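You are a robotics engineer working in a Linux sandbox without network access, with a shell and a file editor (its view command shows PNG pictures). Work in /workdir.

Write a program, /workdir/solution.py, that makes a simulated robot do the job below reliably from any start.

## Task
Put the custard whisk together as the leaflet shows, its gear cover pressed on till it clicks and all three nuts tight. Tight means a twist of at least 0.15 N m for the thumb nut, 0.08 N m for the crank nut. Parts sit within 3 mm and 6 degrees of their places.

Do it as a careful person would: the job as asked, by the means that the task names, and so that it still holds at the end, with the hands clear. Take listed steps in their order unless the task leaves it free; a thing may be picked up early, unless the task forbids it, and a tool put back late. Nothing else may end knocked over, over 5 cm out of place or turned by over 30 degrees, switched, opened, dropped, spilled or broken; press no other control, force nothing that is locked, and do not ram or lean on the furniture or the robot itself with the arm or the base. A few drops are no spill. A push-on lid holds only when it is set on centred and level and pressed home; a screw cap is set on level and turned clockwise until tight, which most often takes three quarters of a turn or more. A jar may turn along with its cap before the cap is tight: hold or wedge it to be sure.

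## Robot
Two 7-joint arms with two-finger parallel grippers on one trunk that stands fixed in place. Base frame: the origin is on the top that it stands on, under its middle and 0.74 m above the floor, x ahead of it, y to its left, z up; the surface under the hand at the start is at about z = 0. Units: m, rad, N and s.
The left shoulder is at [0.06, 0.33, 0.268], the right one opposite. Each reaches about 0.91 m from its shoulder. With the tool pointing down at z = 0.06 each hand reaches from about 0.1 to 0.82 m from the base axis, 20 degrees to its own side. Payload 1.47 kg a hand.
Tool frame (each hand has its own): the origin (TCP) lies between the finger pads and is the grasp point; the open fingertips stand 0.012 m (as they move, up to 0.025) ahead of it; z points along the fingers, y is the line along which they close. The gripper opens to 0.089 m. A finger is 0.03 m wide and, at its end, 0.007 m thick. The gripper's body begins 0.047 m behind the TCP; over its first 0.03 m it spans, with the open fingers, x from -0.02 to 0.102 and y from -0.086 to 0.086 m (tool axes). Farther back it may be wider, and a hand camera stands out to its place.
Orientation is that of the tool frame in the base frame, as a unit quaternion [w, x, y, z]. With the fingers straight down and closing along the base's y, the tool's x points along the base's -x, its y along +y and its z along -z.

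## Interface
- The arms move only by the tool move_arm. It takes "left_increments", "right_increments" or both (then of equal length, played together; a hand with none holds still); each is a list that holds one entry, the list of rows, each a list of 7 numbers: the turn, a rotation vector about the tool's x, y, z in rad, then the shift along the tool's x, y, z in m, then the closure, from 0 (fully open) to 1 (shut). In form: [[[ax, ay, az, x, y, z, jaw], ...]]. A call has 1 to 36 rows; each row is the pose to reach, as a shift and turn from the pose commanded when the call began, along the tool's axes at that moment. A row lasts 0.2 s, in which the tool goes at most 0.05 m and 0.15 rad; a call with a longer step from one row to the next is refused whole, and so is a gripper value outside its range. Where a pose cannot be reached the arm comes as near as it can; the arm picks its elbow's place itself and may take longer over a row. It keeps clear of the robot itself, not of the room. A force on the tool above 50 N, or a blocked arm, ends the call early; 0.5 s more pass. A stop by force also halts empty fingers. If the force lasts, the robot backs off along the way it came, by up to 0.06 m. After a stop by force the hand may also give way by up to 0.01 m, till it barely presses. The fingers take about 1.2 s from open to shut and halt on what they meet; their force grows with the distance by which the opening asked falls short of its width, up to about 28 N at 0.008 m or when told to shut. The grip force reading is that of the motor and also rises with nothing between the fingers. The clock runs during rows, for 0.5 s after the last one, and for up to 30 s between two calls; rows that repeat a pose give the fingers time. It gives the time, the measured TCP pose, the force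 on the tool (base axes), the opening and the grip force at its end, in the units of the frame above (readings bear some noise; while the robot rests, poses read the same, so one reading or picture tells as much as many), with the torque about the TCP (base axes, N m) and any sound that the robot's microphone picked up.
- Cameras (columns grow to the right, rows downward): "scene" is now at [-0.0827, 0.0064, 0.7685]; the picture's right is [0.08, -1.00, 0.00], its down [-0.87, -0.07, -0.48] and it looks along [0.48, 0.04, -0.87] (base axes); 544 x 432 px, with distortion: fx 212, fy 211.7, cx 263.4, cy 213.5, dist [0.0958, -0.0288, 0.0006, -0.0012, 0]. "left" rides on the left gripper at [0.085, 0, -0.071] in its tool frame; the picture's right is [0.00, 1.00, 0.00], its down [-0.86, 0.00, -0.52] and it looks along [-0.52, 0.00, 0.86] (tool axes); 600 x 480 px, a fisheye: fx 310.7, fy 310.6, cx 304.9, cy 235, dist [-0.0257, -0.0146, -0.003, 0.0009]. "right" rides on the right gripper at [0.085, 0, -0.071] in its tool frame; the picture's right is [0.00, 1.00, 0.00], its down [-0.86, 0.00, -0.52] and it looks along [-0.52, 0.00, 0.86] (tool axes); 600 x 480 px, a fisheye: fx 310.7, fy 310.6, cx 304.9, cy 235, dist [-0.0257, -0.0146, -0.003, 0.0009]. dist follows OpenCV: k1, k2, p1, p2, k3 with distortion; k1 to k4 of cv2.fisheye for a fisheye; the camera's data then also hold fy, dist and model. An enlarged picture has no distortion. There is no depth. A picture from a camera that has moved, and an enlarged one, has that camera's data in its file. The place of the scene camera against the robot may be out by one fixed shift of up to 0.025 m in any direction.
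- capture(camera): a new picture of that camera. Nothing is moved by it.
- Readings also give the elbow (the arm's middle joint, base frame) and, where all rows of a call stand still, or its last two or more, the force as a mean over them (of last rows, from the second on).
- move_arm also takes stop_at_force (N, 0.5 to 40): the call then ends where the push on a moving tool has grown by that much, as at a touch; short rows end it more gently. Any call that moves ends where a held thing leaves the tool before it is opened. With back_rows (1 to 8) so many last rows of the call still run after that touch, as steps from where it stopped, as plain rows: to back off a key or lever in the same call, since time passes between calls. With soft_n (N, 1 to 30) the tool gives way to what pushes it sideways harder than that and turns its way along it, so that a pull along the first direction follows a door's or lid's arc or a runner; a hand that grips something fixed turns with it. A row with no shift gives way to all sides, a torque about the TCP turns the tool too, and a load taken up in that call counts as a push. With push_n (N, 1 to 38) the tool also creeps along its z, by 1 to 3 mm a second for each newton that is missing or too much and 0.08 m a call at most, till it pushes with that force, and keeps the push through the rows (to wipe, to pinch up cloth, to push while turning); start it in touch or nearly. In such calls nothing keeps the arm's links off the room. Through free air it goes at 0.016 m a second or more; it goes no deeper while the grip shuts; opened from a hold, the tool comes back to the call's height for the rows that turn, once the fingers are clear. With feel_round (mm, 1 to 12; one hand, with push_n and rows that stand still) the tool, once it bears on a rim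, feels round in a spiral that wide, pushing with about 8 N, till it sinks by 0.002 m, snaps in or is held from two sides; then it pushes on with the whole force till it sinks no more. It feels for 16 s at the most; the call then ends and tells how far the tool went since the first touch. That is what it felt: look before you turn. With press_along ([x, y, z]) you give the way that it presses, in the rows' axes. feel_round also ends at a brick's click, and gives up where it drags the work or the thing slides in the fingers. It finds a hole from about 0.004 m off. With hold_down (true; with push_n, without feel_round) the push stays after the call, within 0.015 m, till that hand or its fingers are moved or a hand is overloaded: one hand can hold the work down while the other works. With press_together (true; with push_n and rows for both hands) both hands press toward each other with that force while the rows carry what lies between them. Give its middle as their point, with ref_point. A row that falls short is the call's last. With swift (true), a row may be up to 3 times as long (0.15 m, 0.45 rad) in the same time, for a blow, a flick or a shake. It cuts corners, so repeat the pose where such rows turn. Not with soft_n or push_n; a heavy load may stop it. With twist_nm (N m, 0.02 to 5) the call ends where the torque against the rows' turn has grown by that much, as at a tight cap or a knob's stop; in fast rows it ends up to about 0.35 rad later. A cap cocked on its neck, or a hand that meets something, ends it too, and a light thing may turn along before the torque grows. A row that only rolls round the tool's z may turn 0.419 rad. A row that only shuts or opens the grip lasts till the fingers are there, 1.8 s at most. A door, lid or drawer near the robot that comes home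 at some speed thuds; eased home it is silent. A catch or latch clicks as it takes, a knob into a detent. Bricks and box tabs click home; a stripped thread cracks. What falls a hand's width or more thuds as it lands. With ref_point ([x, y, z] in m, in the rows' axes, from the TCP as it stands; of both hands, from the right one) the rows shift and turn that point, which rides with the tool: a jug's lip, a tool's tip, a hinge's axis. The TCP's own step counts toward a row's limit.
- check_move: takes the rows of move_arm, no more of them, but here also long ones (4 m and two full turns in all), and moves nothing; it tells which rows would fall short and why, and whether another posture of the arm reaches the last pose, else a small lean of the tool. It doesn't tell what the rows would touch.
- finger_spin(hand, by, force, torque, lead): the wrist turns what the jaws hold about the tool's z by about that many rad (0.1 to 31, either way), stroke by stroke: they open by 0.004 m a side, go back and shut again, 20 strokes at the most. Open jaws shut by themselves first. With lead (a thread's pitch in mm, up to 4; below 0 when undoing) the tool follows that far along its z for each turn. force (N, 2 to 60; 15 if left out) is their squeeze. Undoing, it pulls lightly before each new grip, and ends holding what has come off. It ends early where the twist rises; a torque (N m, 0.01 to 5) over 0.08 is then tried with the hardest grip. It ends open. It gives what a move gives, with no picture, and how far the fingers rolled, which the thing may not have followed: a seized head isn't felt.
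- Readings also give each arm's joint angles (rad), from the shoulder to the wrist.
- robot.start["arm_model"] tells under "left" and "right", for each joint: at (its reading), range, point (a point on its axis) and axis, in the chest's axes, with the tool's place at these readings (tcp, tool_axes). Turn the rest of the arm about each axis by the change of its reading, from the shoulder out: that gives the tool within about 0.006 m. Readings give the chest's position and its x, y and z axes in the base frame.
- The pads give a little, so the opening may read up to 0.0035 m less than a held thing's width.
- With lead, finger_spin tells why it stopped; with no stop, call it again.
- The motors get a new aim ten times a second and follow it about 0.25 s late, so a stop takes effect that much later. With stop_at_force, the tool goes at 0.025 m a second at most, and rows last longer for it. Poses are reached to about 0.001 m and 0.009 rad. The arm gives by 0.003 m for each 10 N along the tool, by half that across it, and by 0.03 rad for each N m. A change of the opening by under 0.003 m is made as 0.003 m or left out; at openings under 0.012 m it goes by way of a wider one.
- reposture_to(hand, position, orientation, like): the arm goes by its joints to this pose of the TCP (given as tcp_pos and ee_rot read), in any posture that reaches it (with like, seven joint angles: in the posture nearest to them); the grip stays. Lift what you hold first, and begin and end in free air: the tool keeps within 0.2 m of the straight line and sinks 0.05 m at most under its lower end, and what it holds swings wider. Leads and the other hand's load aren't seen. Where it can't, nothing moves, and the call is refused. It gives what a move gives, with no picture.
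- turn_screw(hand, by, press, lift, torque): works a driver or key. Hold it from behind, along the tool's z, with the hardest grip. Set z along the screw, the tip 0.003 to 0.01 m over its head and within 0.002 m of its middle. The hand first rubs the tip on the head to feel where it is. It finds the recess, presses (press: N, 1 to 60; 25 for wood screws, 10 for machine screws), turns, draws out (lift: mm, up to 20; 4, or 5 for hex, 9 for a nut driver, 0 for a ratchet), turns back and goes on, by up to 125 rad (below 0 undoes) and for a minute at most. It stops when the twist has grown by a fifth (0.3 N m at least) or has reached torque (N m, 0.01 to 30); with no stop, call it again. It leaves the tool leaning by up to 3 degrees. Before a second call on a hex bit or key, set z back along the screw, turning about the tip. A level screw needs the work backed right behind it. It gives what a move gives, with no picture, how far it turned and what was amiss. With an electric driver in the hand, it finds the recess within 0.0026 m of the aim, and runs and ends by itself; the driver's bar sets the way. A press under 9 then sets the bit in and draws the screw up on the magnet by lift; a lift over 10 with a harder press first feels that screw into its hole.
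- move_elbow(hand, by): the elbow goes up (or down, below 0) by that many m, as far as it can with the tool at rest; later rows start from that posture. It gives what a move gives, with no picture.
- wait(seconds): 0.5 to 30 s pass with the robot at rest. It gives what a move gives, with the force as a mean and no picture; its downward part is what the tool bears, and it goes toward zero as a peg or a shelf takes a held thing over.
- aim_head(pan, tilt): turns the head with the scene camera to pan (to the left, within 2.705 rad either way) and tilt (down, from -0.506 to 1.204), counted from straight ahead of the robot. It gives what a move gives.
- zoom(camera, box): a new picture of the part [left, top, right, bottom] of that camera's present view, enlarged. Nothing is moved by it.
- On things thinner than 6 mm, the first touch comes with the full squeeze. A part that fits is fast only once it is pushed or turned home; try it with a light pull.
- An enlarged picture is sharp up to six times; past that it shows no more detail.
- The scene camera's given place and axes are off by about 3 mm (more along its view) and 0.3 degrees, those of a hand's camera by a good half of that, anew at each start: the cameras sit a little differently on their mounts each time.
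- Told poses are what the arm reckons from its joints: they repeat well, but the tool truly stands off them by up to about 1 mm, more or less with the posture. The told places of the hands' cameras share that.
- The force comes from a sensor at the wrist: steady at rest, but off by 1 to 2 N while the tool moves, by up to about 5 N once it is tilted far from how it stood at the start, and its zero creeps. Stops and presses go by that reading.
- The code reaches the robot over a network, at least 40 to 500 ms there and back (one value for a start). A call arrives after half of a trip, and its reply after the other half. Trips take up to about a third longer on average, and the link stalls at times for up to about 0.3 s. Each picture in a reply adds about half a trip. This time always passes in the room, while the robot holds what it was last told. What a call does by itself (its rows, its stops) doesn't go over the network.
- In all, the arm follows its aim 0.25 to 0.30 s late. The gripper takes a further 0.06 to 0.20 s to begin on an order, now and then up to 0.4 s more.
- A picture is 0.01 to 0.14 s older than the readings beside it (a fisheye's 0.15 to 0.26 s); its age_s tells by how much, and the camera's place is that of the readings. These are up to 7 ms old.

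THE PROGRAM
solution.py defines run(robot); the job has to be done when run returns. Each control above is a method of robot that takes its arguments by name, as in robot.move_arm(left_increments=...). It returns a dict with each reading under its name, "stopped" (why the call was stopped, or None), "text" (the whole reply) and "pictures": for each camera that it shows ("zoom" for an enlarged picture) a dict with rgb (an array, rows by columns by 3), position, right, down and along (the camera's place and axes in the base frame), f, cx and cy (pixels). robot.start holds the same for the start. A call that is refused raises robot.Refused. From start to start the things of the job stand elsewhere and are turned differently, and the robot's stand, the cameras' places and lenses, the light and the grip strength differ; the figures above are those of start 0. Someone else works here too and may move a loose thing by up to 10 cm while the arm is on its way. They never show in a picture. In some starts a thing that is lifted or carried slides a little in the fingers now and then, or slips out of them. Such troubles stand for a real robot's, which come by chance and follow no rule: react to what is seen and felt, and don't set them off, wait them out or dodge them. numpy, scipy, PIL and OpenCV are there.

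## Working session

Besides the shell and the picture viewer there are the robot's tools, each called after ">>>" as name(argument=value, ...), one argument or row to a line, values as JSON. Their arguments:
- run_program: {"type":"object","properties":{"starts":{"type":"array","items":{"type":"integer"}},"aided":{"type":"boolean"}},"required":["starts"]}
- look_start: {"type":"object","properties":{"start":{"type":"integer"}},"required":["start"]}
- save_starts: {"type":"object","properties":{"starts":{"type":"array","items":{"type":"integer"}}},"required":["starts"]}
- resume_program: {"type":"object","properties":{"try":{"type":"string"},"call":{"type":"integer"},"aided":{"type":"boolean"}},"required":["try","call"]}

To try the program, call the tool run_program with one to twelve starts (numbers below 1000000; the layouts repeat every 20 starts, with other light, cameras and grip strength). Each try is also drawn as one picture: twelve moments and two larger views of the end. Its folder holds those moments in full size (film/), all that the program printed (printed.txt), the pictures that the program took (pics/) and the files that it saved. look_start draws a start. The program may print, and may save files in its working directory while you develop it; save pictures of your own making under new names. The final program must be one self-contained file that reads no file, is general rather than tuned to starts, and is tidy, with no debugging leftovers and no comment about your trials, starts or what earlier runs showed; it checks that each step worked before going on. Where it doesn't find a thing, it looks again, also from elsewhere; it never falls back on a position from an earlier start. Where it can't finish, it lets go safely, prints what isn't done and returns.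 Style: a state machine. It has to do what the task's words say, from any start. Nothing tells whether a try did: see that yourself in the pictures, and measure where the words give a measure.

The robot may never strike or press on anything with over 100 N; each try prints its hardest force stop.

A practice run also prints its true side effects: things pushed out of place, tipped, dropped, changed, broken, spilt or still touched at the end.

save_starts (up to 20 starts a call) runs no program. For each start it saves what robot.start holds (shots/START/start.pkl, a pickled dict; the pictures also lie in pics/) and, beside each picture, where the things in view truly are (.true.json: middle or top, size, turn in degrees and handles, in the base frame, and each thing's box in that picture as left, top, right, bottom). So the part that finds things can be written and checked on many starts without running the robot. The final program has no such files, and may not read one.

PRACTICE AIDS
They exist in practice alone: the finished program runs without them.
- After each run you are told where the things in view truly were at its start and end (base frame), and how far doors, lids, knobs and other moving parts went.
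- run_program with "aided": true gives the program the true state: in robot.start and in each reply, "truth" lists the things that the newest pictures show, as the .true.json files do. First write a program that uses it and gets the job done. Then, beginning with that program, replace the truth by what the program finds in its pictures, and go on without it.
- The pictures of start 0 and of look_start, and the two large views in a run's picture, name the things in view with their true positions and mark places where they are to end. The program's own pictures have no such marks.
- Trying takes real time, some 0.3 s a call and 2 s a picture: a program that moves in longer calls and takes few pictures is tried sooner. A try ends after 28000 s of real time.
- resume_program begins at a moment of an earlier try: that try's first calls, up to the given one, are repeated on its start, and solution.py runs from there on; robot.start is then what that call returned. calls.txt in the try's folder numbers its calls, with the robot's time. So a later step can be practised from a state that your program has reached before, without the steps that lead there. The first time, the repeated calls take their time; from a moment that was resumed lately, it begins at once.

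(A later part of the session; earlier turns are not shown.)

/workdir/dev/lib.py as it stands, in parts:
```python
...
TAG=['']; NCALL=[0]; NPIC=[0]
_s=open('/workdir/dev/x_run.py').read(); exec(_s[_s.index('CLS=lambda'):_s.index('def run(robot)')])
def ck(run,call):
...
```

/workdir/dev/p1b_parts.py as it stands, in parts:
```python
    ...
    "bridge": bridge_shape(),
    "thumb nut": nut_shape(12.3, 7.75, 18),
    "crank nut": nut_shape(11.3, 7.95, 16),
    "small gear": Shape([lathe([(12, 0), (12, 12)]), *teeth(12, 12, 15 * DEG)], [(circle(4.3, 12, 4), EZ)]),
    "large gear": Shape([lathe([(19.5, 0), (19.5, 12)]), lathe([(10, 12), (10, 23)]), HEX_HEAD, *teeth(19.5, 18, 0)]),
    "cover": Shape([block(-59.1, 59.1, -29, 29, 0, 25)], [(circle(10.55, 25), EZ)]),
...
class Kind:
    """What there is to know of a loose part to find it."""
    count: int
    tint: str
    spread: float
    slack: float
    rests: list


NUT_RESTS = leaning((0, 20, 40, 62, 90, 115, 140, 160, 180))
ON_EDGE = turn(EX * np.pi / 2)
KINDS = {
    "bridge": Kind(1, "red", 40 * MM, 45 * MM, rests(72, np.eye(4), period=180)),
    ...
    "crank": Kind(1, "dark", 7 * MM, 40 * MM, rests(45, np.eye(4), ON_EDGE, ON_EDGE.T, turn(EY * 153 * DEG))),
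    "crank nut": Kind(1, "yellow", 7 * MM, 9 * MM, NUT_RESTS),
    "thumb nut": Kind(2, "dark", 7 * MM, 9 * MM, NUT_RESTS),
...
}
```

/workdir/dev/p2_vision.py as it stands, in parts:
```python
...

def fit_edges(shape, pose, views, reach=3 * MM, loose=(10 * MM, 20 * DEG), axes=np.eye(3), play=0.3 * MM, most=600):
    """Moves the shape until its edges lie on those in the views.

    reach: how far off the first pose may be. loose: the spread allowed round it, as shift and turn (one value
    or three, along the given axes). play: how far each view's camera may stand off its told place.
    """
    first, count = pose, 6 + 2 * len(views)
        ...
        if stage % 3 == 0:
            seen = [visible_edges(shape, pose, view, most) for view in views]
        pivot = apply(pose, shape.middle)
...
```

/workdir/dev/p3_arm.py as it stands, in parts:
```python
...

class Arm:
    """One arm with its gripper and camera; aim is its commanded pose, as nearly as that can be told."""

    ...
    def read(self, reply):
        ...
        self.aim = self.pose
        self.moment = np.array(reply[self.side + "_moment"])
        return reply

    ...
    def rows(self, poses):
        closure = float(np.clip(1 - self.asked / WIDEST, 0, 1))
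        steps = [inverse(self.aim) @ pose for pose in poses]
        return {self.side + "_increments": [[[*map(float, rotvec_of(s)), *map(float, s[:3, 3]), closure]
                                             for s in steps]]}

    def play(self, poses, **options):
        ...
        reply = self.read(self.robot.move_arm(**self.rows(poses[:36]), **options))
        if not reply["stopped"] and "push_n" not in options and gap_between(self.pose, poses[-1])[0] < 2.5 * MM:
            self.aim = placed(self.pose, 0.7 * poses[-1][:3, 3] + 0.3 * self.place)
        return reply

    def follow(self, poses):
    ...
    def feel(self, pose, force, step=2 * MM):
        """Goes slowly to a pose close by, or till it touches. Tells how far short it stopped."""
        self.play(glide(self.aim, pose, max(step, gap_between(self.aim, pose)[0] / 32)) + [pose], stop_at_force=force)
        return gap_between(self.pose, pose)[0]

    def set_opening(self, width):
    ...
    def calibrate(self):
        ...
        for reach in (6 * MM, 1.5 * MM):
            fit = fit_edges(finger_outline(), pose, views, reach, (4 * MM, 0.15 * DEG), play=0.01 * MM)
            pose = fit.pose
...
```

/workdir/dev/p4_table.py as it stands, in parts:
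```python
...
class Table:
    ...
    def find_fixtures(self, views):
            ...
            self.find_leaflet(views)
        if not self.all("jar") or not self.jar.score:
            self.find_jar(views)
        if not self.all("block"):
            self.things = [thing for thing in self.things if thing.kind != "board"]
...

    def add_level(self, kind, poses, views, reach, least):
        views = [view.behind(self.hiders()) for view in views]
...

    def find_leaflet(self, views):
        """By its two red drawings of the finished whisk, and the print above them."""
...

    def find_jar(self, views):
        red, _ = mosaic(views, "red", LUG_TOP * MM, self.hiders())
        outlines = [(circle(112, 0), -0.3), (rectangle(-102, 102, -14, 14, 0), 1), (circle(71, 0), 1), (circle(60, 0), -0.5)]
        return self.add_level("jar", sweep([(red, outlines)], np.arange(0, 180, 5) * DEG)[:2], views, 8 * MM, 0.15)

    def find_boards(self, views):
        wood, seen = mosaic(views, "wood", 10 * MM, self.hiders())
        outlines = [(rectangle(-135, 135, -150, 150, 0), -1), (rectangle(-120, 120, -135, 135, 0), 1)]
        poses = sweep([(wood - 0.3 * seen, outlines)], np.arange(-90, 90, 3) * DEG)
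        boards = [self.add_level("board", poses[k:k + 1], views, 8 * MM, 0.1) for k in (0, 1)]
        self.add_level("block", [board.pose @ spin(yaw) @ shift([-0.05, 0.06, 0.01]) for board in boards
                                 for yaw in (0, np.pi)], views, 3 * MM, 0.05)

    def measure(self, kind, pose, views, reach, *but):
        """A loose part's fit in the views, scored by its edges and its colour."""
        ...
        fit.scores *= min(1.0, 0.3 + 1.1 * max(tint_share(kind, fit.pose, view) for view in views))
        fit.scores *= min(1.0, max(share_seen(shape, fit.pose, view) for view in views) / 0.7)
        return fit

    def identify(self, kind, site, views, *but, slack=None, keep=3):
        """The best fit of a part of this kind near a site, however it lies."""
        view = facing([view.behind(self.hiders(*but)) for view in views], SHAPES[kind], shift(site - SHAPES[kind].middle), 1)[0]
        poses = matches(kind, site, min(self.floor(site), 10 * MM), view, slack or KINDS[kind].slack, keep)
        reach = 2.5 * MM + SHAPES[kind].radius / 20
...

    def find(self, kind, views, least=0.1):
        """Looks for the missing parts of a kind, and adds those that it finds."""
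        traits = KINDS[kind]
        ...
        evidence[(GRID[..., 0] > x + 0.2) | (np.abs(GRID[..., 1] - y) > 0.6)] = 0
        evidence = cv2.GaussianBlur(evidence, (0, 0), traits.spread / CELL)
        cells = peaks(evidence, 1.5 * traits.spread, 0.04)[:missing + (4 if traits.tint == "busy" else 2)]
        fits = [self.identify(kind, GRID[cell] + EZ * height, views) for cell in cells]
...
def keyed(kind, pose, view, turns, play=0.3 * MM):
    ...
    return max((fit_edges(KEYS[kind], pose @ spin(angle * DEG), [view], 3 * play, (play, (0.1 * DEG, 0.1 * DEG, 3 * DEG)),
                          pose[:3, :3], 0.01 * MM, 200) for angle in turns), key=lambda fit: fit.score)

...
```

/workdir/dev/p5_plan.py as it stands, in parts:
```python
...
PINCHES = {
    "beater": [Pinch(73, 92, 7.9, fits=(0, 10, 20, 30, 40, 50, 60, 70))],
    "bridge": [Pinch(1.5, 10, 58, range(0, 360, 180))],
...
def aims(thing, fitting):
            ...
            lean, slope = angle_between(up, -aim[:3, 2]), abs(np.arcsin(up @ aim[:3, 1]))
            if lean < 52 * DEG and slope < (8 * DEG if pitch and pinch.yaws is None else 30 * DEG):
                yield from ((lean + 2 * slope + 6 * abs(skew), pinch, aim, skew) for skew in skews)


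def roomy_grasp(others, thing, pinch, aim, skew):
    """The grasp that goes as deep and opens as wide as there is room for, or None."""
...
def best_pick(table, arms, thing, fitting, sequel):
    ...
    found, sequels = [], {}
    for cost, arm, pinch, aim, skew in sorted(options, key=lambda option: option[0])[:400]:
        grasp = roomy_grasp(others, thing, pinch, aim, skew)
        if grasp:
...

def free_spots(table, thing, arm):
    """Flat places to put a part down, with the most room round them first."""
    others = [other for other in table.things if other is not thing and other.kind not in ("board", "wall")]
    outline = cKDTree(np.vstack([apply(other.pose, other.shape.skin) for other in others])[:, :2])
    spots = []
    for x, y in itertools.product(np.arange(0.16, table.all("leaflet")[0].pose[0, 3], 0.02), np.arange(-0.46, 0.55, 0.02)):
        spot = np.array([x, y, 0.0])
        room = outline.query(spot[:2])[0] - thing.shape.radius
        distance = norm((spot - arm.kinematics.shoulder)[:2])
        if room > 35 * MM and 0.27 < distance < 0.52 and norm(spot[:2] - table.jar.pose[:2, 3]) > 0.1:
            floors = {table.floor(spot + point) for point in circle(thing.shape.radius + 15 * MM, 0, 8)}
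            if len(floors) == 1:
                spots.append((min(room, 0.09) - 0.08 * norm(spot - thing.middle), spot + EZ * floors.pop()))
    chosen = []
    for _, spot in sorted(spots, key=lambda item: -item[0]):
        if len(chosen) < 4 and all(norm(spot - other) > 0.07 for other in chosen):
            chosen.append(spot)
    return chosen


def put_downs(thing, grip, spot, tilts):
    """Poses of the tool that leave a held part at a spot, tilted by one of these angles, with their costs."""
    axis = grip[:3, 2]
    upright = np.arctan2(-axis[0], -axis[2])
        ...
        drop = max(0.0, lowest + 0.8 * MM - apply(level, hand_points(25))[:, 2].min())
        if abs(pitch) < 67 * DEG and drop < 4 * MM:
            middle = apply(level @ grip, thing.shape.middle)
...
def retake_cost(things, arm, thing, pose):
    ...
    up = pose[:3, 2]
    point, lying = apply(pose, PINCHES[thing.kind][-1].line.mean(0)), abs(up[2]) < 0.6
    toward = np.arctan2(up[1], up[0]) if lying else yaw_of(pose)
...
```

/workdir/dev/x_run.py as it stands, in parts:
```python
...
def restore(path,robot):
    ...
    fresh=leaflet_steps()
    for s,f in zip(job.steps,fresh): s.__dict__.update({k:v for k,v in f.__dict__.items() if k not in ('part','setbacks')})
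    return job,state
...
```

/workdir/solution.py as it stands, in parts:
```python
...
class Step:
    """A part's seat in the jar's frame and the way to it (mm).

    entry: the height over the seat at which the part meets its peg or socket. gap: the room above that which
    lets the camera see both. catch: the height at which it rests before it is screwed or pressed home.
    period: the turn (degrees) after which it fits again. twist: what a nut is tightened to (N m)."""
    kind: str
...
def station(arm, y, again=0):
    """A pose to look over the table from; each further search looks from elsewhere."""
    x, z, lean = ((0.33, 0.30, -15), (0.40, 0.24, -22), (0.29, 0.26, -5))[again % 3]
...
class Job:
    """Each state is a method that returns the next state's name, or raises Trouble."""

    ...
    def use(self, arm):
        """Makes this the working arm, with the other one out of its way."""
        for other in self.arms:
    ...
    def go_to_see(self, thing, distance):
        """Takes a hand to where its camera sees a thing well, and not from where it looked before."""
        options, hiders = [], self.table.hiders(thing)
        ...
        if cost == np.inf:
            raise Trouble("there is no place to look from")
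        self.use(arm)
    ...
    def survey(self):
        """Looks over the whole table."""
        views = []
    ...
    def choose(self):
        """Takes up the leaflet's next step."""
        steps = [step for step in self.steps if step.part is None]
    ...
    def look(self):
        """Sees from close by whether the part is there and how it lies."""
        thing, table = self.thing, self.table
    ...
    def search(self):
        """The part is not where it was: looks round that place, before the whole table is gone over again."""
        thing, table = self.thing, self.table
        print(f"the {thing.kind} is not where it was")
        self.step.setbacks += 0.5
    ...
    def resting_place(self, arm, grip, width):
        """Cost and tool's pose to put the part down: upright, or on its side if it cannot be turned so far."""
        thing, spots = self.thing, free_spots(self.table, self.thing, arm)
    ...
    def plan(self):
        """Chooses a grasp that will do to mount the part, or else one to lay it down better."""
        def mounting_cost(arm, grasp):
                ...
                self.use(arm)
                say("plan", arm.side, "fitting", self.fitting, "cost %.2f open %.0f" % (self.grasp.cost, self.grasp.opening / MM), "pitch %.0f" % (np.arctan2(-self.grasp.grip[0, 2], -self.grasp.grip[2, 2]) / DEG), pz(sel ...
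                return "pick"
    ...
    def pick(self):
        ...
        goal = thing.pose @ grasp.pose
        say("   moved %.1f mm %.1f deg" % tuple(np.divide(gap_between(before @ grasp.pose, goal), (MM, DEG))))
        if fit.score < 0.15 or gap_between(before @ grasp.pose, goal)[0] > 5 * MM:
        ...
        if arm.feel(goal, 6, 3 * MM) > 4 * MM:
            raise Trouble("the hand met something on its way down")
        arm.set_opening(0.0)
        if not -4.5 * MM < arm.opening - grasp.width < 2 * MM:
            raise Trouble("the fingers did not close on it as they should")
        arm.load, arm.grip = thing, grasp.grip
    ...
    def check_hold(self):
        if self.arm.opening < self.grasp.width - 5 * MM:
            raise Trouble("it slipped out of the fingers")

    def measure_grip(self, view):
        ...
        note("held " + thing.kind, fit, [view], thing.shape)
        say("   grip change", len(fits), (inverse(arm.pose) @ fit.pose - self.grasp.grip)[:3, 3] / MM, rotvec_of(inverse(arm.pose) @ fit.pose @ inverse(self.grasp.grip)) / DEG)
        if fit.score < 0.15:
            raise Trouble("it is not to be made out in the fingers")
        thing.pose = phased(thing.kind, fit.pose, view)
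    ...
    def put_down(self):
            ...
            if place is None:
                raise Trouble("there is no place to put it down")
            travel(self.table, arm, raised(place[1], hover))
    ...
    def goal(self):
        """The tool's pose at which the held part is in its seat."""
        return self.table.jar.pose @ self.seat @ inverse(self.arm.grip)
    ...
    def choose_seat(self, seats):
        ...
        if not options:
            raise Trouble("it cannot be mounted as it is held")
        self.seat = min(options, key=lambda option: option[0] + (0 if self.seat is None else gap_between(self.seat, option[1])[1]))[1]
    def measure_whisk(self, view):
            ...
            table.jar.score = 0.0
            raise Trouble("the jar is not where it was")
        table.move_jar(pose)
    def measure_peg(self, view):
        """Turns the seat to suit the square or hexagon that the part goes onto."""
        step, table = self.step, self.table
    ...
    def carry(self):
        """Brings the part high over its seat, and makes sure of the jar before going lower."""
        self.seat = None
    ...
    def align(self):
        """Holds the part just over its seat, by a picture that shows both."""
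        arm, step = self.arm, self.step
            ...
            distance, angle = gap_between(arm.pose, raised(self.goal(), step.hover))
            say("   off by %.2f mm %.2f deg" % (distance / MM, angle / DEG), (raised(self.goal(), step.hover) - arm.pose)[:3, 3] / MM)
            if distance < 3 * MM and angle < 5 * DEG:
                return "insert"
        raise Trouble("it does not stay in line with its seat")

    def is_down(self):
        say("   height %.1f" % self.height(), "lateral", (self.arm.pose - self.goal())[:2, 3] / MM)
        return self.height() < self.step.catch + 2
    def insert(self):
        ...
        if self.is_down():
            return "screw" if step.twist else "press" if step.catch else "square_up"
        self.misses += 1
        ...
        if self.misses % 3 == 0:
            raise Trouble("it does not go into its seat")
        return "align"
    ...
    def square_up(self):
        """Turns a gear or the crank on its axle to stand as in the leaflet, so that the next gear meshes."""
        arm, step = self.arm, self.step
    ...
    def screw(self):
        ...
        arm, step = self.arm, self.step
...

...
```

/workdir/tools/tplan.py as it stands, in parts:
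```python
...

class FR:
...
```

```bash
cd /workdir && python3 - <<'F'
import re
def sub(path, old, new, count=1):
    s=open(path).read(); assert old in s, (path, old[:60]); open(path,'w').write(s.replace(old,new,count))
# vision: share of the edges that has to be in sight
p='dev/p2_vision.py'
sub(p,'''def fit_edges(shape, pose, views, reach=3 * MM, loose=(10 * MM, 20 * DEG), axes=np.eye(3), play=0.3 * MM, most=600):
    """Moves the shape until its edges lie on those in the views.

    reach: how far off the first pose may be. loose: the spread allowed round it, as shift and turn (one value
    or three, along the given axes). play: how far each view's camera may stand off its told place.
''','''def fit_edges(shape, pose, views, reach, loose, axes=np.eye(3), play=0.01 * MM, most=600, least=0.3):
    """Moves the shape until its edges lie on those in the views.

    reach: how far off the first pose may be. loose: the spread allowed round it, as shift and turn (one value
    or three, along the given axes). play: how far each view's camera may stand off its told place.
    most: the number of edge points to try. least: the share of the edges that must be in sight for a full score.
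''')
sub(p,"seen = [visible_edges(shape, pose, view, most) for view in views]","seen = [visible_edges(shape, pose, view, most, least) for view in views]")
# arm
p='dev/p3_arm.py'
sub(p,'''        steps = [inverse(self.aim) @ pose for pose in poses]
        return {self.side + "_increments": [[[*map(float, rotvec_of(s)), *map(float, s[:3, 3]), closure]
                                             for s in steps]]}
''','''        rows, rotvec = [], np.zeros(3)
        for pose in poses:
            step = inverse(self.aim) @ pose
            short = rotvec_of(step)
            rotvec = min(short, short - 2 * np.pi * unit(short), key=lambda option: norm(option - rotvec))
            rows.append([*map(float, rotvec), *map(float, step[:3, 3]), closure])
        return {self.side + "_increments": [rows]}
''')
sub(p,'''        if not reply["stopped"] and "push_n" not in options and gap_between(self.pose, poses[-1])[0] < 2.5 * MM:
            self.aim = placed(self.pose, 0.7 * poses[-1][:3, 3] + 0.3 * self.place)
        return reply
''','''        if reply["stopped"]:
            return reply
        if "push_n" in options:
            self.aim = shift(-GIVE * np.array(reply[self.side + "_ft_force"])) @ self.pose
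        elif gap_between(self.pose, poses[-1])[0] < 2.5 * MM:
            self.aim = placed(self.pose, 0.7 * poses[-1][:3, 3] + 0.3 * self.place)
        return reply
''')
sub(p,'''        """Goes slowly to a pose close by, or till it touches. Tells how far short it stopped."""
        self.play(glide(self.aim, pose, max(step, gap_between(self.aim, pose)[0] / 32)) + [pose], stop_at_force=force)
        return gap_between(self.pose, pose)[0]
''','''        """Goes slowly to a pose close by, or till it touches."""
        step = max(step, gap_between(self.aim, pose)[0] / 32)
        return self.play(glide(self.aim, pose, step) + [pose], stop_at_force=force)
''')
sub(p,'''class Arm:
''','''GIVE = 0.4 * MM  # how far the arm yields to each newton


class Arm:
''')
sub(p,", (4 * MM, 0.15 * DEG), play=0.01 * MM)",", (4 * MM, 0.15 * DEG))")
sub(p,'''        self.moment = np.array(reply[self.side + "_moment"])
''','')
# table
p='dev/p4_table.py'
sub(p,'''        if not self.all("jar") or not self.jar.score:
            self.find_jar(views)
''','''        self.find_jar(views)
''')
s=open(p).read()
a=s.index('    def add_level('); b=s.index('    def find_leaflet(')
s=s[:a]+'''    def best_level(self, kind, shape, poses, views, reach, least):
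        """The best fit of a shape that stands level, from any of these poses."""
        views = [view.behind(self.hiders(*self.all(kind), *self.fitted)) for view in views]
        fits = [fit_edges(shape, pose, facing(views, shape, pose, 3), reach, LEVEL, play=MM) for pose in poses]
        fit = max(fits, key=lambda fit: fit.score, default=None)
        if fit is None or fit.score < least:
            raise Trouble(f"the {kind} is not to be seen")
        note(kind, fit)
        return fit.pose

    def add_level(self, kind, poses, views, reach, least):
        self.things.append(Thing(kind, self.best_level(kind, SHAPES[kind], poses, views, reach, least)))
        return self.things[-1]

'''+s[b:]
a=s.index('    def find_jar('); b=s.index('    def find_boards(')
s=s[:a]+'''    def find_jar(self, views):
        """By its red rim and lugs, and the bridge once that is on."""
        red, _ = mosaic(views, "red", LUG_TOP * MM, self.hiders(*self.all("jar"), *self.fitted))
        outlines = [(circle(112, 0), -0.3), (rectangle(-102, 102, -14, 14, 0), 1), (circle(71, 0), 1), (circle(60, 0), -0.5)]
        outlines += [(rectangle(-105, 105, -29, 29, 0), 1) for thing in self.fitted if thing.kind == "bridge"]
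        poses = sweep([(red, outlines)], np.arange(0, 180, 5) * DEG)[:2]
        if not self.all("jar"):
            self.add_level("jar", poses, views, 8 * MM, 0.15)
            return
        before = yaw_of(self.jar.pose)
        poses = [placed(spin(before + wrap(yaw_of(pose) - before, np.pi)), pose[:3, 3]) for pose in poses]
        self.move_jar(self.best_level("jar", self.whisk(), [self.jar.pose, *poses], views, 8 * MM, 0.15))

'''+s[b:]
s=s.replace('''        fit.scores *= min(1.0, max(share_seen(shape, fit.pose, view) for view in views) / 0.7)
''','''        fit.scores *= min(1.0, max(share_seen(shape, fit.pose, view) for view in views) / 0.7)
        fit.scores *= 1.0 if apply(fit.pose, shape.corners)[:, 2].min() > -9 * MM else 0.5
''')
s=s.replace('''    def find(self, kind, views, least=0.1):
        """Looks for the missing parts of a kind, and adds those that it finds."""''','''    def find(self, kind, views, least=0.1, near=None):
        """Looks for the missing parts of a kind, everywhere or near a point, and adds those that it finds."""''')
s=s.replace('''        evidence = cv2.GaussianBlur(evidence, (0, 0), traits.spread / CELL)
''','''        if near is not None:
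            evidence[np.linalg.norm((GRID - near)[..., :2], axis=2) > 0.16 + SHAPES[kind].radius] = 0
        evidence = cv2.GaussianBlur(evidence, (0, 0), traits.spread / CELL)
''')
s=s.replace("pose[:3, :3], 0.01 * MM, 200) for angle","pose[:3, :3], most=200) for angle")
s=s.replace('''    def identify(self, kind, site, views, *but, slack=None, keep=3):''','''    def identify(self, kind, site, views, *but):''').replace("view, slack or KINDS[kind].slack, keep)","view, KINDS[kind].slack, 3)")
open(p,'w').write(s)
# plan
p='dev/p5_plan.py'
sub(p,'''    "beater": [Pinch(73, 92, 7.9, fits=(0, 10, 20, 30, 40, 50, 60, 70))],''','''    "beater": [Pinch(73, 92, 7.9, fits=(0, 10, 20, 30, 40, 50, 60, 70)), Pinch(1, 14, 7.9, fits=())],''')
sub(p,'''            if lean < 52 * DEG and slope < (8 * DEG if pitch and pinch.yaws is None else 30 * DEG):
                yield from ((lean + 2 * slope + 6 * abs(skew), pinch, aim, skew) for skew in skews)
''','''            if lean < 52 * DEG and slope < (8 * DEG if pitch and pinch.yaws is None else 30 * DEG):
                cost = lean + 2 * slope + PINCHES[thing.kind].index(pinch)
                yield from ((cost + 6 * abs(skew), pinch, aim, skew) for skew in skews)
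                yield from ((cost + 1.2, pinch, aim @ shift(EX * side * 7 * MM), 0) for side in (1, -1) if abs(up[2]) > 0.6)
''')
sub(p,"sorted(options, key=lambda option: option[0])[:400]:\n        grasp","sorted(options, key=lambda option: option[0])[:1200]:\n        grasp")
s=open(p).read()
a=s.index('def free_spots('); b=s.index('def put_downs(')
s=s[:a]+'''def free_spots(table, thing, arm):
    """Flat places to put a part down, with the most room round them first."""
    others = [other for other in table.things if other is not thing and other.kind not in ("board", "wall")]
    outline = cKDTree(np.vstack([apply(other.pose, other.shape.skin) for other in others])[:, :2])
    far, middle = table.all("leaflet")[0].pose[:2, 3]
    spots = []
    for x, y in itertools.product(np.arange(0.14, far + 0.05, 0.02), middle + np.arange(-0.5, 0.5, 0.02)):
        spot = np.array([x, y, 0.0])
        room = outline.query(spot[:2])[0] - thing.shape.radius
        distance = norm((spot - arm.kinematics.shoulder)[:2])
        if room > 15 * MM and 0.25 < distance < 0.56 and norm(spot[:2] - table.jar.pose[:2, 3]) > 0.1 and (
                x < far or abs(y - middle) > 0.22):
            floors = {table.floor(spot + point) for point in circle(thing.shape.radius + 8 * MM, 0, 8)}
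            if len(floors) == 1:
                spots.append((min(room, 0.09) - 0.08 * norm(spot - thing.middle), spot + EZ * floors.pop()))
    chosen = []
    for _, spot in sorted(spots, key=lambda item: -item[0]):
        if len(chosen) < 5 and all(norm(spot - other) > 0.07 for other in chosen):
            chosen.append(spot)
    return chosen


'''+s[b:]
s=s.replace("if abs(pitch) < 67 * DEG and drop < 4 * MM:","if abs(pitch) < 67 * DEG and drop < (4 if pitch or tilt else 14) * MM:")
s=s.replace("PINCHES[thing.kind][-1].line.mean(0)), abs(up[2])","PINCHES[thing.kind][0].line.mean(0)), abs(up[2])")
open(p,'w').write(s)
F
grep -n "pitch or tilt" dev/p5_plan.py
```

```text
250:        if abs(pitch) < 67 * DEG and drop < (4 if pitch or tilt else 14) * MM:
```

```bash
cd /workdir && sed -i 's/drop < (4 if pitch or tilt else 14) \* MM/drop < (14 if abs(pitch) < 10 * DEG else 4) * MM/' dev/p5_plan.py && cat > dev/p6_job.py <<'F'
# ---------------------------------------------------------------------------------------------
# The leaflet's steps, and the state machine that goes through them
# ---------------------------------------------------------------------------------------------

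@dataclass(eq=False)
class Step:
    """A part's seat in the jar's frame and the way to it (mm).

    entry: the height over the seat at which the part meets its peg or socket. gap: the room above that which
    lets the camera see both. period: the turn (degrees) after which it fits again. catch: the height at which
    it rests before it is screwed or pressed home. twist: what a nut is tightened to (N m)."""
    kind: str
    x: float
    z: float
    entry: float
    gap: float
    period: int
    catch: float = 0.0
    twist: float = 0.0
    done: bool = False
    setbacks: float = 0

    def seats(self, base=None):
        base = shift([self.x * MM, 0, self.z * MM]) if base is None else base
        return [base @ spin(yaw * DEG) for yaw in range(0, 360, self.period)]

    @property
    def hover(self):
        return (self.entry + self.gap) * MM


def leaflet_steps():
    return [*(Step("beater", side * SOCKET_X, SOCKET_FLOOR, 18, 6, 15) for side in (-1, 1)),
            Step("bridge", 0, LUG_TOP, 31, 6, 180),
            *(Step("thumb nut", side * STUD_X, 91.5, 13.5, 13, 15, 7, 0.24) for side in (-1, 1)),
            *(Step("small gear", side * SOCKET_X, 95.5, 17, 22, 90) for side in (-1, 1)),
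            Step("large gear", 0, 95.5, 48.3, 29, 60),
            Step("cover", 0, 91.5, 52.3, 6, 180, 3),
            Step("crank", 0, 118.5, 25.3, 14, 180),
            Step("crank nut", 0, 130.5, 13.3, 13, 15, 7, 0.14)]


STATIONS = {"left": (0.25, 0.43, 0.60), "right": (-0.12, -0.30, -0.48)}
MOST_SETBACKS = 9


def station(arm, y, again=0):
    """A pose to look over the table from; each further search looks from elsewhere."""
    x, z, lean = ((0.33, 0.30, -15), (0.40, 0.24, -22), (0.29, 0.26, -5))[again % 3]
    return tool_pose([x, y, z], 90 * DEG if arm.side == "left" else -90 * DEG, lean * DEG)


class Job:
    """Each state is a method that returns the next state's name, or raises Trouble."""

    def __init__(self, robot):
        self.robot = robot
        self.arms = [Arm(robot, side) for side in ("left", "right")]
        self.table = Table(self.arms)
        self.steps = leaflet_steps()
        self.step, self.arm = self.steps[0], self.arms[0]
        self.thing = self.grasp = self.seat = self.view = None
        self.fitting = self.jar_known = False
        self.surveys = self.misses = self.rise = 0

    def run(self):
        state = "survey"
        while state:
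            state = self.advance(state)

    def advance(self, state):
        try:
            return getattr(self, state)()
        except (Trouble, self.robot.Refused) as trouble:
            self.set_back(trouble)
            if state == "finish":
                return "report"
            return "recover" if self.step.setbacks <= MOST_SETBACKS else "finish"

    def set_back(self, why, weight=1.0):
        print(f"{self.step.kind}: {why}")
        self.step.setbacks += weight

    # ----- moving about -----

    def use(self, arm):
        """Makes this the working arm, with the other one out of its way."""
        for other in self.arms:
            if other is not arm:
                self.park(other)
        self.arm = arm

    def park(self, arm):
        pose = station(arm, STATIONS[arm.side][-1])
        if gap_between(arm.pose, pose)[0] > 20 * MM:
            travel(self.table, arm, pose)

    def go_to_see(self, thing, distance):
        """Takes a hand to where its camera sees a thing well, and not from where it looked before."""
        options, hiders = [], self.table.hiders(thing)
        for arm, yaw, pitch in itertools.product(self.arms, np.arange(12) * 30 * DEG, np.radians([10, -20, 35])):
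            tool = backed(tool_pose(thing.middle, yaw, pitch), distance)
            if norm((tool[:3, 3] - arm.kinematics.shoulder)[:2]) < 0.68:
                view = View(arm.lens["rgb"], tool @ arm.mount, 200, (300, 240), hiders)
                cost = 5 * (1 - share_seen(thing.shape, thing.pose, view)) + abs(pitch - 10 * DEG)
                cost += 0.25 * gap_between(arm.pose, tool)[1] + 2 * norm(thing.middle - arm.kinematics.shoulder)
                cost += sum(max(0.0, 2 - 15 * norm(view.eye - eye)) for eye in thing.looks)
                options.append((cost, arm, tool))
        options = [(cost + strain(self.table.things, arm, tool), arm, tool)
                   for cost, arm, tool in sorted(options, key=lambda option: option[0])[:40]
                   if clearance(self.table.things, tool, WIDEST) > 20 * MM]
        cost, arm, tool = min(options, key=lambda option: option[0], default=(np.inf, None, None))
        if cost == np.inf:
            raise Trouble("there is no place to look from")
        self.use(arm)
        arm.asked = WIDEST
        travel(self.table, arm, tool)
        thing.looks.append((arm.pose @ arm.mount)[:3, 3])

    def let_go(self):
        arm = self.arm
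        arm.load = None
        arm.set_opening(min(self.grasp.width + RELEASE, WIDEST))
        clear = backed(arm.pose, 10 * MM)
        arm.follow(glide(arm.aim, clear, 4 * MM) + glide(clear, backed(clear, 50 * MM), 15 * MM))

    # ----- finding things -----

    def overview(self, arm, y):
        arm.asked = WIDEST
        travel(self.table, arm, station(arm, y, self.surveys))
        if arm.mount is arm.told_mount:
            arm.calibrate()
        return stitched(arm.picture([75, 30, 320, 275]), arm.picture([290, 30, 535, 275]))

    def survey(self):
        """Looks over the whole table."""
        views = []
        for arm in self.arms:
            if views or self.surveys:
                self.use(arm)
            own = [self.overview(arm, y) for y in STATIONS[arm.side]]
            arm.white = table_colour(own)
            for view in own:
                view.white = arm.white
            views += own
        self.surveys += 1
        self.table.find_fixtures(views)
        self.jar_known = True
        for kind in KINDS:
            self.table.find(kind, views)
        return "choose"

    def choose(self):
        """Takes up the leaflet's next step."""
        steps = [step for step in self.steps if not step.done]
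        if not steps or steps[0].setbacks > MOST_SETBACKS:
            return "finish"
        self.step, self.misses = steps[0], 0
        loose = self.table.loose(self.step.kind)
        if not loose:
            self.set_back("it was not found")
            return "survey"
        self.thing = min(loose, key=lambda thing: len(thing.looks) + tilt_of(thing.pose) / 2 - thing.score)
        return "look"

    def look(self):
        """Sees from close by whether the part is there and how it lies."""
        thing, table = self.thing, self.table
        self.go_to_see(thing, 0.085 + 0.5 * thing.shape.radius)
        self.view = self.arm.picture_of(thing.corners, 14 * MM)
        fit = max(table.identify(thing.kind, thing.middle, [self.view], thing),
                  table.measure(thing.kind, thing.pose, [self.view], 3 * MM, thing), key=lambda fit: fit.support)
        fit = table.measure(thing.kind, fit.pose, [self.view], 1.2 * MM, thing)
        note("look " + thing.kind, fit, [self.view])
        if fit.score < KINDS[thing.kind].sure:
            return "search"
        thing.pose = phased(thing.kind, table.levelled(thing.kind, fit.pose), self.view)
        return "plan"

    def search(self):
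        """The part is not where it was: looks round that place, before the whole table is gone over again."""
        thing, table = self.thing, self.table
        self.set_back(f"the {thing.kind} is not where it was", 0.5)
        table.forget(thing)
        place = thing.middle * [1, 1, 0]
        self.go_to_see(Thing("board", shift(place), looks=thing.looks), 0.2)
        view = self.arm.picture_of(place + circle(0.11 + thing.shape.radius, 0, 8))
        table.find(thing.kind, [view], 0.2, place)
        return "choose" if len(table.all(thing.kind)) == KINDS[thing.kind].count else "survey"

    def seek_jar(self):
        """The jar is not where it was: looks for it from higher up."""
        arm = self.arm
        self.set_back("the jar is not where it was")
        arm.feel(raised(arm.pose, 60 * MM), 15, 10 * MM)
        travel(self.table, arm, placed(arm.pose, [*arm.place[:2], max(arm.place[2], 0.3)]))
        self.table.find_jar([arm.picture_of(apply(self.table.jar.pose, circle(0.2, 0.08, 8)))])
        self.jar_known = True
        return "carry" if arm.load else "check"

    # ----- taking a part -----

    def mountings(self, arm, grip, width, seats):
        """Cost, seat and the least height (m) to which the hand can take it, for each way to mount the held part."""
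        others = [other for other in self.table.things if other is not self.thing]
        options = []
        for seat in seats:
            tool = self.table.jar.pose @ seat @ inverse(grip)
            low = next((low for low in np.arange(0, 1 if self.step.kind == "cover" else 8, 2) * MM
                        if clearance(others, raised(tool, low), width + RELEASE) > 0.3 * MM), None)
            room = 0 if low is None else clearance(others, raised(tool, low + 8 * MM), width + RELEASE)
            if room > 2 * MM:
                cost = max(strain(others, arm, raised(tool, up)) for up in (0, self.step.hover))
                options.append((cost + (low + 5 * MM) / room + low / MM + angle_between(tool[:3, 2], -EZ), seat, low))
        return [option for option in options if option[0] < np.inf]

    def resting_place(self, arm, grip, width):
        """Cost and tool's pose to put the part down: upright, or on its side if it cannot be turned so far."""
        thing, spots = self.thing, free_spots(self.table, self.thing, arm)
        lying = tilt_of(thing.pose) > (45 if thing.kind == "beater" else 125) * DEG
        return plan_put_down(self.table, arm, thing, grip, width + RELEASE, (np.pi / 2, -np.pi / 2) if lying else (0.0,), spots)

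    def plan(self):
        """Chooses a grasp that will do to mount the part, or else one to lay it down better."""
        def mounting_cost(arm, grasp):
            return min((cost for cost, _, _ in self.mountings(arm, grasp.grip, grasp.width, self.step.seats())), default=np.inf)

        def put_down_cost(arm, grasp):
            return (self.resting_place(arm, grasp.grip, grasp.width) or [np.inf])[0]

        thing, wanted = self.thing, self.thing.kind == self.step.kind
        for self.fitting in (True, False) if wanted else (False,):
            best = best_pick(self.table, self.arms, thing, self.fitting, mounting_cost if self.fitting else put_down_cost)
            if best:
                arm, self.grasp = best
                self.use(arm)
                say("plan", arm.side, "fitting", self.fitting, "cost %.2f open %.0f" % (self.grasp.cost, self.grasp.opening / MM), "pitch %.0f" % (np.arctan2(-self.grasp.grip[0, 2], -self.grasp.grip[2, 2]) / DEG), pz(self.thing.pose @ self.grasp.pose))
                return "pick"
        neighbours = [other for kind in KINDS for other in self.table.loose(kind) if other is not thing
                      and norm(other.middle - thing.middle) < other.shape.radius + thing.shape.radius + 50 * MM]
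        if not wanted or not neighbours or len(thing.looks) < 2:
            raise Trouble(f"the {thing.kind} cannot be taken as it lies")
        self.thing = min(neighbours, key=lambda other: len(other.looks) * 20 * MM + other.shape.distance(apply(inverse(other.pose), thing.corners)))
        self.set_back(f"the {self.thing.kind} is in the way")
        return "look"

    def pick(self):
        arm, thing, grasp, table = self.arm, self.thing, self.grasp, self.table
        arm.asked = grasp.opening
        travel(table, arm, backed(thing.pose @ grasp.pose, STANDOFF))
        view = arm.picture_of(thing.corners)
        fit = table.measure(thing.kind, thing.pose, [view], 3 * MM, thing)
        if fit.score > 0.1:
            fit = table.measure(thing.kind, fit.pose, [view, self.view], 1.2 * MM, thing)
        note("pick " + thing.kind, fit, [view])
        pose = table.levelled(thing.kind, fit.pose)
        goal = pose @ grasp.pose
        say("   moved %.1f mm %.1f deg" % tuple(np.divide(gap_between(thing.pose @ grasp.pose, goal), (MM, DEG))))
        if fit.score < 0.15 or gap_between(thing.pose @ grasp.pose, goal)[0] > 5 * MM:
            self.set_back(f"the {thing.kind} does not lie as it did", 0.5)
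            return "look"
        thing.pose = pose
        arm.settle(backed(goal, 22 * MM), 1.2 * MM)
        arm.feel(goal, 6, 3 * MM)
        if gap_between(arm.pose, goal)[0] > 4 * MM:
            raise Trouble("the hand met something on its way down")
        arm.set_opening(0.0)
        if not -4.5 * MM < arm.opening - grasp.width < 2 * MM:
            raise Trouble("the fingers did not close on it as they should")
        arm.load, arm.grip = thing, grasp.grip
        clear = raised(arm.aim, 20 * MM)
        arm.follow(glide(arm.aim, clear, 5 * MM) + glide(clear, raised(clear, 25 * MM), 15 * MM))
        self.check_hold()
        return "carry" if self.fitting else "put_down"

    def holds(self):
        return self.arm.load is not None and self.arm.opening > self.grasp.width - 5 * MM

    def check_hold(self):
        if not self.holds():
            raise Trouble("it slipped out of the fingers")

    def measure_grip(self, view):
        """The held part's pose; it may have slid or swung between the pads."""
        arm, thing, fits = self.arm, self.thing, []
        pads = shift(EZ * (tip_reach(self.grasp.width) - 8 * MM))
        for x, z, pitch in [(0, 0, 0), *itertools.product((0, 5, -5), (0, 5, -5), (0, 12, -12))][::1]:
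            pose = arm.pose @ pads @ shift([x * MM, 0, z * MM]) @ turn(EY * pitch * DEG) @ inverse(pads) @ arm.grip
            for reach in (4 * MM, 1.2 * MM):
                fit = fit_edges(thing.shape, pose, [view], reach, ((3 * MM, 0.5 * MM, 2 * MM), (0.7 * DEG, 4 * DEG, 2 * DEG)),
                                arm.pose[:3, :3], least=0.1)
                pose = fit.pose
            fits.append(fit)
            if fits[0].score > 0.36:
                break
        fit = max(fits, key=lambda fit: fit.score + 0.04 * (fit is fits[0]))
        note("held " + thing.kind, fit, [view], thing.shape)
        say("   grip change", len(fits), (inverse(arm.pose) @ fit.pose - self.grasp.grip)[:3, 3] / MM, rotvec_of(inverse(arm.pose) @ fit.pose @ inverse(self.grasp.grip)) / DEG)
        if fit.score < 0.15:
            raise Trouble("it is not to be made out in the fingers")
        arm.grip = inverse(arm.pose) @ phased(thing.kind, fit.pose, view)
        return arm.pose @ arm.grip

    def put_down(self):
        arm, thing = self.arm, self.thing
        for hover in (40 * MM, 8 * MM):
            self.check_hold()
            place = self.resting_place(arm, arm.grip, self.grasp.width)
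            if place is None:
                raise Trouble("there is no place to put it down")
            travel(self.table, arm, raised(place[1], hover))
            if hover > 10 * MM:
                self.measure_grip(arm.picture_of(apply(arm.pose @ arm.grip, thing.shape.corners)))
        arm.feel(raised(place[1], -2 * MM), 5, MM)
        thing.pose, thing.looks, thing.score = arm.pose @ arm.grip, [], 2.0
        self.step.setbacks += 0.5
        self.let_go()
        return "choose" if self.jar_known else "survey"

    # ----- mounting it -----

    def goal(self):
        """The tool's pose at which the held part is in its seat."""
        return self.table.jar.pose @ self.seat @ inverse(self.arm.grip)

    def height(self):
        """How far the held part is over its seat."""
        return self.arm.pose[2, 3] - self.goal()[2, 3]

    def choose_seat(self, seats):
        options = self.mountings(self.arm, self.arm.grip, self.grasp.width, seats)
        if not options:
            raise Trouble("it cannot be mounted as it is held")
        _, self.seat, low = min(options, key=lambda option: option[0] + (
            0 if self.seat is None else gap_between(self.seat, option[1])[1]))
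        self.rise = max(low, self.step.catch * MM)

    def measure_whisk(self, view):
        """Finds the jar anew by all that is mounted on it, if need be in a wider picture; tells if it is there."""
        table, shape = self.table, self.table.whisk()
        hiders = [(thing.shape, thing.pose) for thing in table.things
                  if thing is self.thing or thing.kind in ("small gear", "large gear", "crank")]
        for wider in (False, True):
            if wider:
                view = self.arm.picture_of(apply(table.jar.pose, shape.corners))
            pose = table.jar.pose
            for reach in (4 * MM, 1.2 * MM):
                fit = fit_edges(shape, pose, [view.behind(hiders)], reach, ((4 * MM, 4 * MM, MM), (0.15 * DEG, 0.15 * DEG, 2 * DEG)),
                                most=2500, least=0.15)
                pose = fit.pose
            note("whisk", fit, [view.behind(hiders)], shape)
            self.jar_known = fit.score > (0.22 if wider else 0.3)
            if self.jar_known:
                table.move_jar(pose)
                break
        return self.jar_known

    def measure_peg(self, view):
        """Turns the seat to suit the square or hexagon that the part goes onto."""
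        step, table = self.step, self.table
        kind, period = {"small gear": ("beater", 90), "crank": ("large gear", 60)}[step.kind]
        peg = min(table.all(kind), key=lambda thing: norm((thing.pose - table.jar.pose @ self.seat)[:2, 3]))
        fit = keyed(kind, peg.pose, view.behind([(self.thing.shape, self.thing.pose)]), np.arange(-period / 2, period / 2, 7.5), 0.5 * MM)
        note("peg " + kind, fit, [view], KEYS[kind])
        found = inverse(table.jar.pose) @ fit.pose if fit.score > 0.3 else peg.seat
        base = shift([*((found + peg.seat)[:2, 3] / 2), step.z * MM]) @ spin(wrap(yaw_of(found), period * DEG))
        self.choose_seat(step.seats(base))

    def picture_over_seat(self, reach):
        """A picture of the held part and its seat, in which the part has been measured."""
        arm, step = self.arm, self.step
        self.check_hold()
        peg = apply(self.table.jar.pose @ self.seat, circle(reach, 0.5 * step.entry * MM, 4))
        held = apply(arm.pose @ arm.grip, self.thing.shape.corners)
        view = arm.picture_of(np.vstack([held[held @ arm.pose[:3, 0] > arm.place @ arm.pose[:3, 0] - 45 * MM], peg]))
        self.thing.pose = self.measure_grip(view)
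        return view

    def carry(self):
        """Brings the part high over its seat, and makes sure of the jar before going lower."""
        self.seat = None
        self.choose_seat(self.step.seats())
        top = max(thing.corners[:, 2].max() for thing in (self.table.jar, *self.table.fitted))
        travel(self.table, self.arm, raised(self.goal(), max(self.step.hover + 15 * MM, top + 8 * MM - self.step.z * MM)))
        return "align" if self.measure_whisk(self.picture_over_seat(0.06)) else "seek_jar"

    def align(self):
        """Holds the part just over its seat, by a picture that shows both."""
        arm, step = self.arm, self.step
        for _ in range(3):
            self.choose_seat(step.seats(self.seat))
            travel(self.table, arm, raised(self.goal(), step.hover))
            view = self.picture_over_seat(0.03)
            if not self.measure_whisk(view):
                return "seek_jar"
            if step.kind in ("small gear", "crank"):
                self.measure_peg(view)
            distance, angle = gap_between(arm.pose, raised(self.goal(), step.hover))
            say("   off by %.2f mm %.2f deg" % (distance / MM, angle / DEG), (raised(self.goal(), step.hover) - arm.pose)[:3, 3] / MM)
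            if distance < 3 * MM and angle < 5 * DEG:
                return "insert"
        raise Trouble("it does not stay in line with its seat")

    def lower(self):
        """Lowers the part till it bears; tells if that is as far down as it should go."""
        touched = self.arm.feel(raised(self.goal(), self.rise - 8 * MM), 7)["stopped"]
        self.check_hold()
        return bool(touched) and self.is_down()

    def is_down(self):
        say("   height %.1f" % (self.height() / MM), "lateral", (self.arm.pose - self.goal())[:2, 3] / MM)
        return abs(self.height() - self.rise) < (3.2 if self.step.twist else 5) * MM

    def insert(self):
        arm, step = self.arm, self.step
        arm.settle(raised(self.goal(), (step.entry + 3) * MM), 0.7 * MM)
        if self.lower() or self.height() > self.rise and self.coax():
            return "screw" if step.twist else "press" if step.catch else "square_up"
        self.misses += 1
        arm.feel(raised(arm.pose, step.hover - self.height()), 15, 4 * MM)
        if self.misses % 3 == 0:
            raise Trouble("it does not go into its seat")
        return "align"

    def coax(self):
        """Tries a keyed part a little turned to either side, and feels round for the hole, till it goes down."""
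        arm, seat = self.arm, self.seat
        TAG[0] = "stuck"; arm.picture_of(apply(arm.pose @ arm.grip, self.thing.shape.corners), 15 * MM)
        if self.step.kind in ("small gear", "large gear", "crank") and self.height() < 14 * MM:
            for angle in (6, -6, 12, -12):
                lifted, height = raised(arm.pose, 2 * MM), self.height() + 2 * MM
                self.seat = seat @ spin(angle * DEG)
                arm.follow([lifted, *glide(lifted, raised(self.goal(), height), 0.01), raised(self.goal(), height)])
                if self.lower():
                    return True
            return False
        arm.play([arm.aim] * 3, push_n=10, feel_round=2.5, press_along=[*map(float, -arm.pose[2, :3])])
        self.check_hold()
        return self.is_down() or self.step.period == 60 and self.height() < 14 * MM and self.coax()

    def square_up(self):
        """Turns a gear or the crank on its axle to stand as in the leaflet, so that the next gear meshes."""
        arm, step = self.arm, self.step
        if step.kind in ("small gear", "large gear", "crank"):
            before = self.seat
            self.choose_seat(step.seats(placed(np.eye(4), before[:3, 3])))
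            turned = wrap(yaw_of(self.seat) - yaw_of(before))
            if abs(turned) > 2 * DEG:
                axis = self.table.jar.pose @ before
                start = raised(arm.pose, 0.5 * MM)
                arm.follow([axis @ spin(angle) @ inverse(axis) @ start for angle in np.linspace(0, turned, int(abs(turned) / 0.1) + 2)])
            for peg in self.table.fitted:
                if peg.kind in ("beater", "large gear") and norm((peg.seat - before)[:2, 3]) < 5 * MM:
                    peg.seat = peg.seat @ spin(turned)
        return "release"

    def press(self):
        """Presses the cover home, till its click is heard."""
        arm = self.arm
        for force in (28, 36):
            reply = arm.feel(raised(arm.pose, -25 * MM), force, 0.8 * MM)
            say("   height %.1f" % (self.height() / MM), reply.get("heard"))
            if reply.get("heard"):
                return "release"
        raise Trouble("it does not click")

    def screw(self):
        """Runs a nut down its thread, from a grip that is in line with the stud, till it is tight."""
        arm, step, width = self.arm, self.step, self.grasp.width
        arm.load = None
        arm.set_opening(width + RELEASE)
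        arm.grip = inverse(tool_pose(EZ * (PINCHES[step.kind][0].low * MM + tip_reach(width))))
        self.seat = placed(spin(yaw_of(inverse(self.table.jar.pose) @ arm.pose @ arm.grip)), self.seat[:3, 3])
        arm.settle(raised(self.goal(), self.rise), 0.6 * MM)
        while self.height() > -2.5 * MM:
            reply = arm.read(self.robot.finger_spin(hand=arm.side, by=SPIN_BY, lead=1.0, torque=step.twist))
            say("   height %.1f" % (self.height() / MM), reply["stopped"], {k: v for k, v in reply.items() if k not in self.robot.start and "allow" not in k})
            if reply["stopped"] or SPIN_BY < 10:
                break
        self.seat = placed(spin(yaw_of(inverse(self.table.jar.pose) @ arm.pose @ arm.grip)), self.seat[:3, 3])
        return "release"

    def release(self):
        self.thing.seat = self.seat
        self.table.move_jar(self.table.jar.pose)
        self.let_go()
        return "check"

    def check(self):
        """Makes sure by a picture that the part sits in its seat."""
        arm, thing, step, table = self.arm, self.thing, self.step, self.table
        view = arm.picture_of(thing.corners, 25 * MM)
        if not self.measure_whisk(view):
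            return "seek_jar"
        view = view.behind(table.hiders(thing, *table.all("cover", "beater"), table.jar))
        fits = [fit_edges(thing.shape, raised(thing.pose, height * MM), [view], 2 * MM, ((MM, MM, 3 * MM), 2 * DEG), least=0.1)
                for height in np.arange(0, step.entry + 1, 4)]
        fit = max(fits, key=lambda fit: fit.score + 0.03 * (fit is fits[0]))
        note("seated " + thing.kind, fit, [view], thing.shape)
        off = inverse(thing.pose) @ fit.pose
        say("   sits", pz(off))
        step.done = fit.score > 0.15 and norm(off[:2, 3]) < 4 * MM and abs(off[2, 3]) < 5 * MM and tilt_of(off) < 5 * DEG
        if step.kind == "cover" or SPIN_BY < 10 and step.twist:
            step.done = True
        if not step.done:
            thing.pose, thing.seat = fit.pose, None
            self.set_back("it does not sit in its seat")
        return "choose"

    # ----- when something goes wrong, and the end -----

    def recover(self):
        """Gets the hand clear, and goes on from what is sure."""
        arm, thing = self.arm, self.thing
        arm.read(self.robot.wait(seconds=1))
        if self.holds():
            arm.feel(raised(arm.pose, 40 * MM), 20, 8 * MM)
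            return "put_down"
        dropped, arm.load = arm.load, None
        if dropped:
            thing.pose = shift(apply(arm.pose @ arm.grip, thing.shape.middle) * [1, 1, 0])
        elif arm.asked == 0:
            arm.set_opening(max(self.grasp.opening, arm.opening + RELEASE))
        if arm.place[2] < 0.2:
            arm.feel(backed(arm.pose, 40 * MM), 20, 8 * MM)
        if dropped:
            return "search"
        if not self.jar_known:
            return "survey"
        return "check" if thing and thing.seat is not None and thing.kind == self.step.kind and not self.step.done else "choose"

    def finish(self):
        """Sets down what a hand still holds, and takes both hands clear."""
        arm = self.arm
        if self.holds():
            for _ in range(4):
                if arm.feel(raised(arm.pose, -80 * MM), 6, 4 * MM)["stopped"]:
                    break
            self.let_go()
        for arm in self.arms:
            self.park(arm)
        return "report"

    def report(self):
        missing = [step.kind for step in self.steps if not step.done]
        print("Not done: " + ", ".join(missing) if missing else "The whisk is together.")


SPIN_BY = 31
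F
python3 - <<'F'
import re
p='/workdir/dev/p1b_parts.py'; s=open(p).read()
s=s.replace('''    """What there is to know of a loose part to find it."""
    count: int
    tint: str
    spread: float
    slack: float
    rests: list
''','''    """What there is to know of a loose part to find it.

    spread: the size of its patch of colour. slack: how far its middle may be from that patch's.
    rests: the ways in which it may lie. sure: the least score of a true fit, seen from close by."""
    count: int
    tint: str
    spread: float
    slack: float
    rests: list
    sure: float = 0.3
''')
s=s.replace('7 * MM, 9 * MM, NUT_RESTS)','7 * MM, 9 * MM, NUT_RESTS, 0.2)')
open(p,'w').write(s)
p='/workdir/dev/x_run.py'; s=open(p).read()
s=s.replace("if k not in ('part','setbacks')})","if k not in ('done','setbacks')})\n    for s in job.steps:\n        if hasattr(s,'part'): s.done=s.part is not None; del s.part; job.jar_known=True; job.rise=job.step.catch*MM")
open(p,'w').write(s)
p='/workdir/tools/tplan.py'; s=open(p).read()
s=s[:s.index('class FR')]+'''for run in sys.argv[1:]:
    job=surveyed(run); tb=job.table
    print(run)
    for step in job.steps:
        job.step=step; L=tb.loose(step.kind)
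        if not L: continue
        job.thing=L[0]; t=time.time(); print(' ',step.kind,pz(job.thing.pose),end=' ')
        try: job.plan()
        except Trouble as e: print(e)
        print('     %.1fs'%(time.time()-t)) if time.time()-t>5 else 0
        job.thing=L[0]; job.thing.seat=step.seats()[0]; tb.move_jar(tb.jar.pose)
'''
open(p,'w').write(s)
F
tools/dev.sh "SPIN=31; RESUME='/workdir/runs/010_start10/ck/0246.pkl'"; (python3 tools/tplan.py 007_start13 007_start19 010_start14 007_start0 007_start9 007_start17 > /tmp/plan.txt 2>&1 &)
```

```text
2073 solution.py
```

>>> resume_program(
  try="010_start10",
  call=246,
)

```text
start 10: the program ran to its end; ended at 874 s after 76 calls; force stops 0; side effects: none; picture: runs/011_start10/film.png
truly, at the start (base frame, m): whisk jar middle [0.378, 0.069, 0.053], turned -89.0 degrees; whisk bridge middle [0.478, 0.392, 0.041], turned 12.0 degrees; beater middle [0.222, 0.194, 0.051], turned 45.0 degrees; small gear middle [0.588, -0.339, 0.006], turned 9.0 degrees; beater middle [0.392, 0.318, 0.025], turned 95.0 degrees; small gear middle [0.336, -0.253, 0.016], turned -43.0 degrees; large gear middle [0.439, -0.161, 0.028], turned -36.0 degrees; crank middle [0.333, -0.107, 0.03], turned -44.0 degrees; thumb nut middle [0.211, 0.257, 0.009], turned 85.0 degrees; thumb nut middle [0.262, 0.121, 0.009], turned -148.0 degrees; gear cover middle [0.318, -0.424, 0.013], turned 2.0 degrees; crank nut middle [0.275, -0.343, 0.018], turned -162.0 degrees; gear board middle [0.355, -0.223, 0.005], turned -88.0 degrees; whisk leaflet middle [0.621, 0.043, 0.133], turned -88.0 degrees; beater board middle [0.368, 0.325, 0.014], turned -90.0 degrees
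truly, at the end (base frame, m): whisk jar middle [0.378, 0.069, 0.053], turned -89.0 degrees; whisk bridge middle [0.378, 0.069, 0.113], turned -88.0 degrees; beater middle [0.379, 0.031, 0.061], turned 96.0 degrees; small gear middle [0.377, 0.106, 0.102], turned 96.0 degrees; beater middle [0.377, 0.106, 0.061], turned -81.0 degrees; small gear middle [0.379, 0.031, 0.102], turned 4.0 degrees; large gear middle [0.378, 0.068, 0.114], turned 32.0 degrees; crank middle [0.379, 0.042, 0.138], turned -88.0 degrees; thumb nut middle [0.376, 0.157, 0.107], turned 53.0 degrees; thumb nut middle [0.38, -0.019, 0.107], turned 105.0 degrees; gear cover middle [0.378, 0.069, 0.105], turned 92.0 degrees; crank nut middle [0.378, 0.069, 0.14], turned -57.0 degrees; gear board middle [0.355, -0.223, 0.005], turned -88.0 degrees; beater board middle [0.368, 0.325, 0.014], turned -90.0 degrees
crank nut: the crank nut does not lie as it did
crank nut: the crank nut is not where it was
The whisk is together.
```

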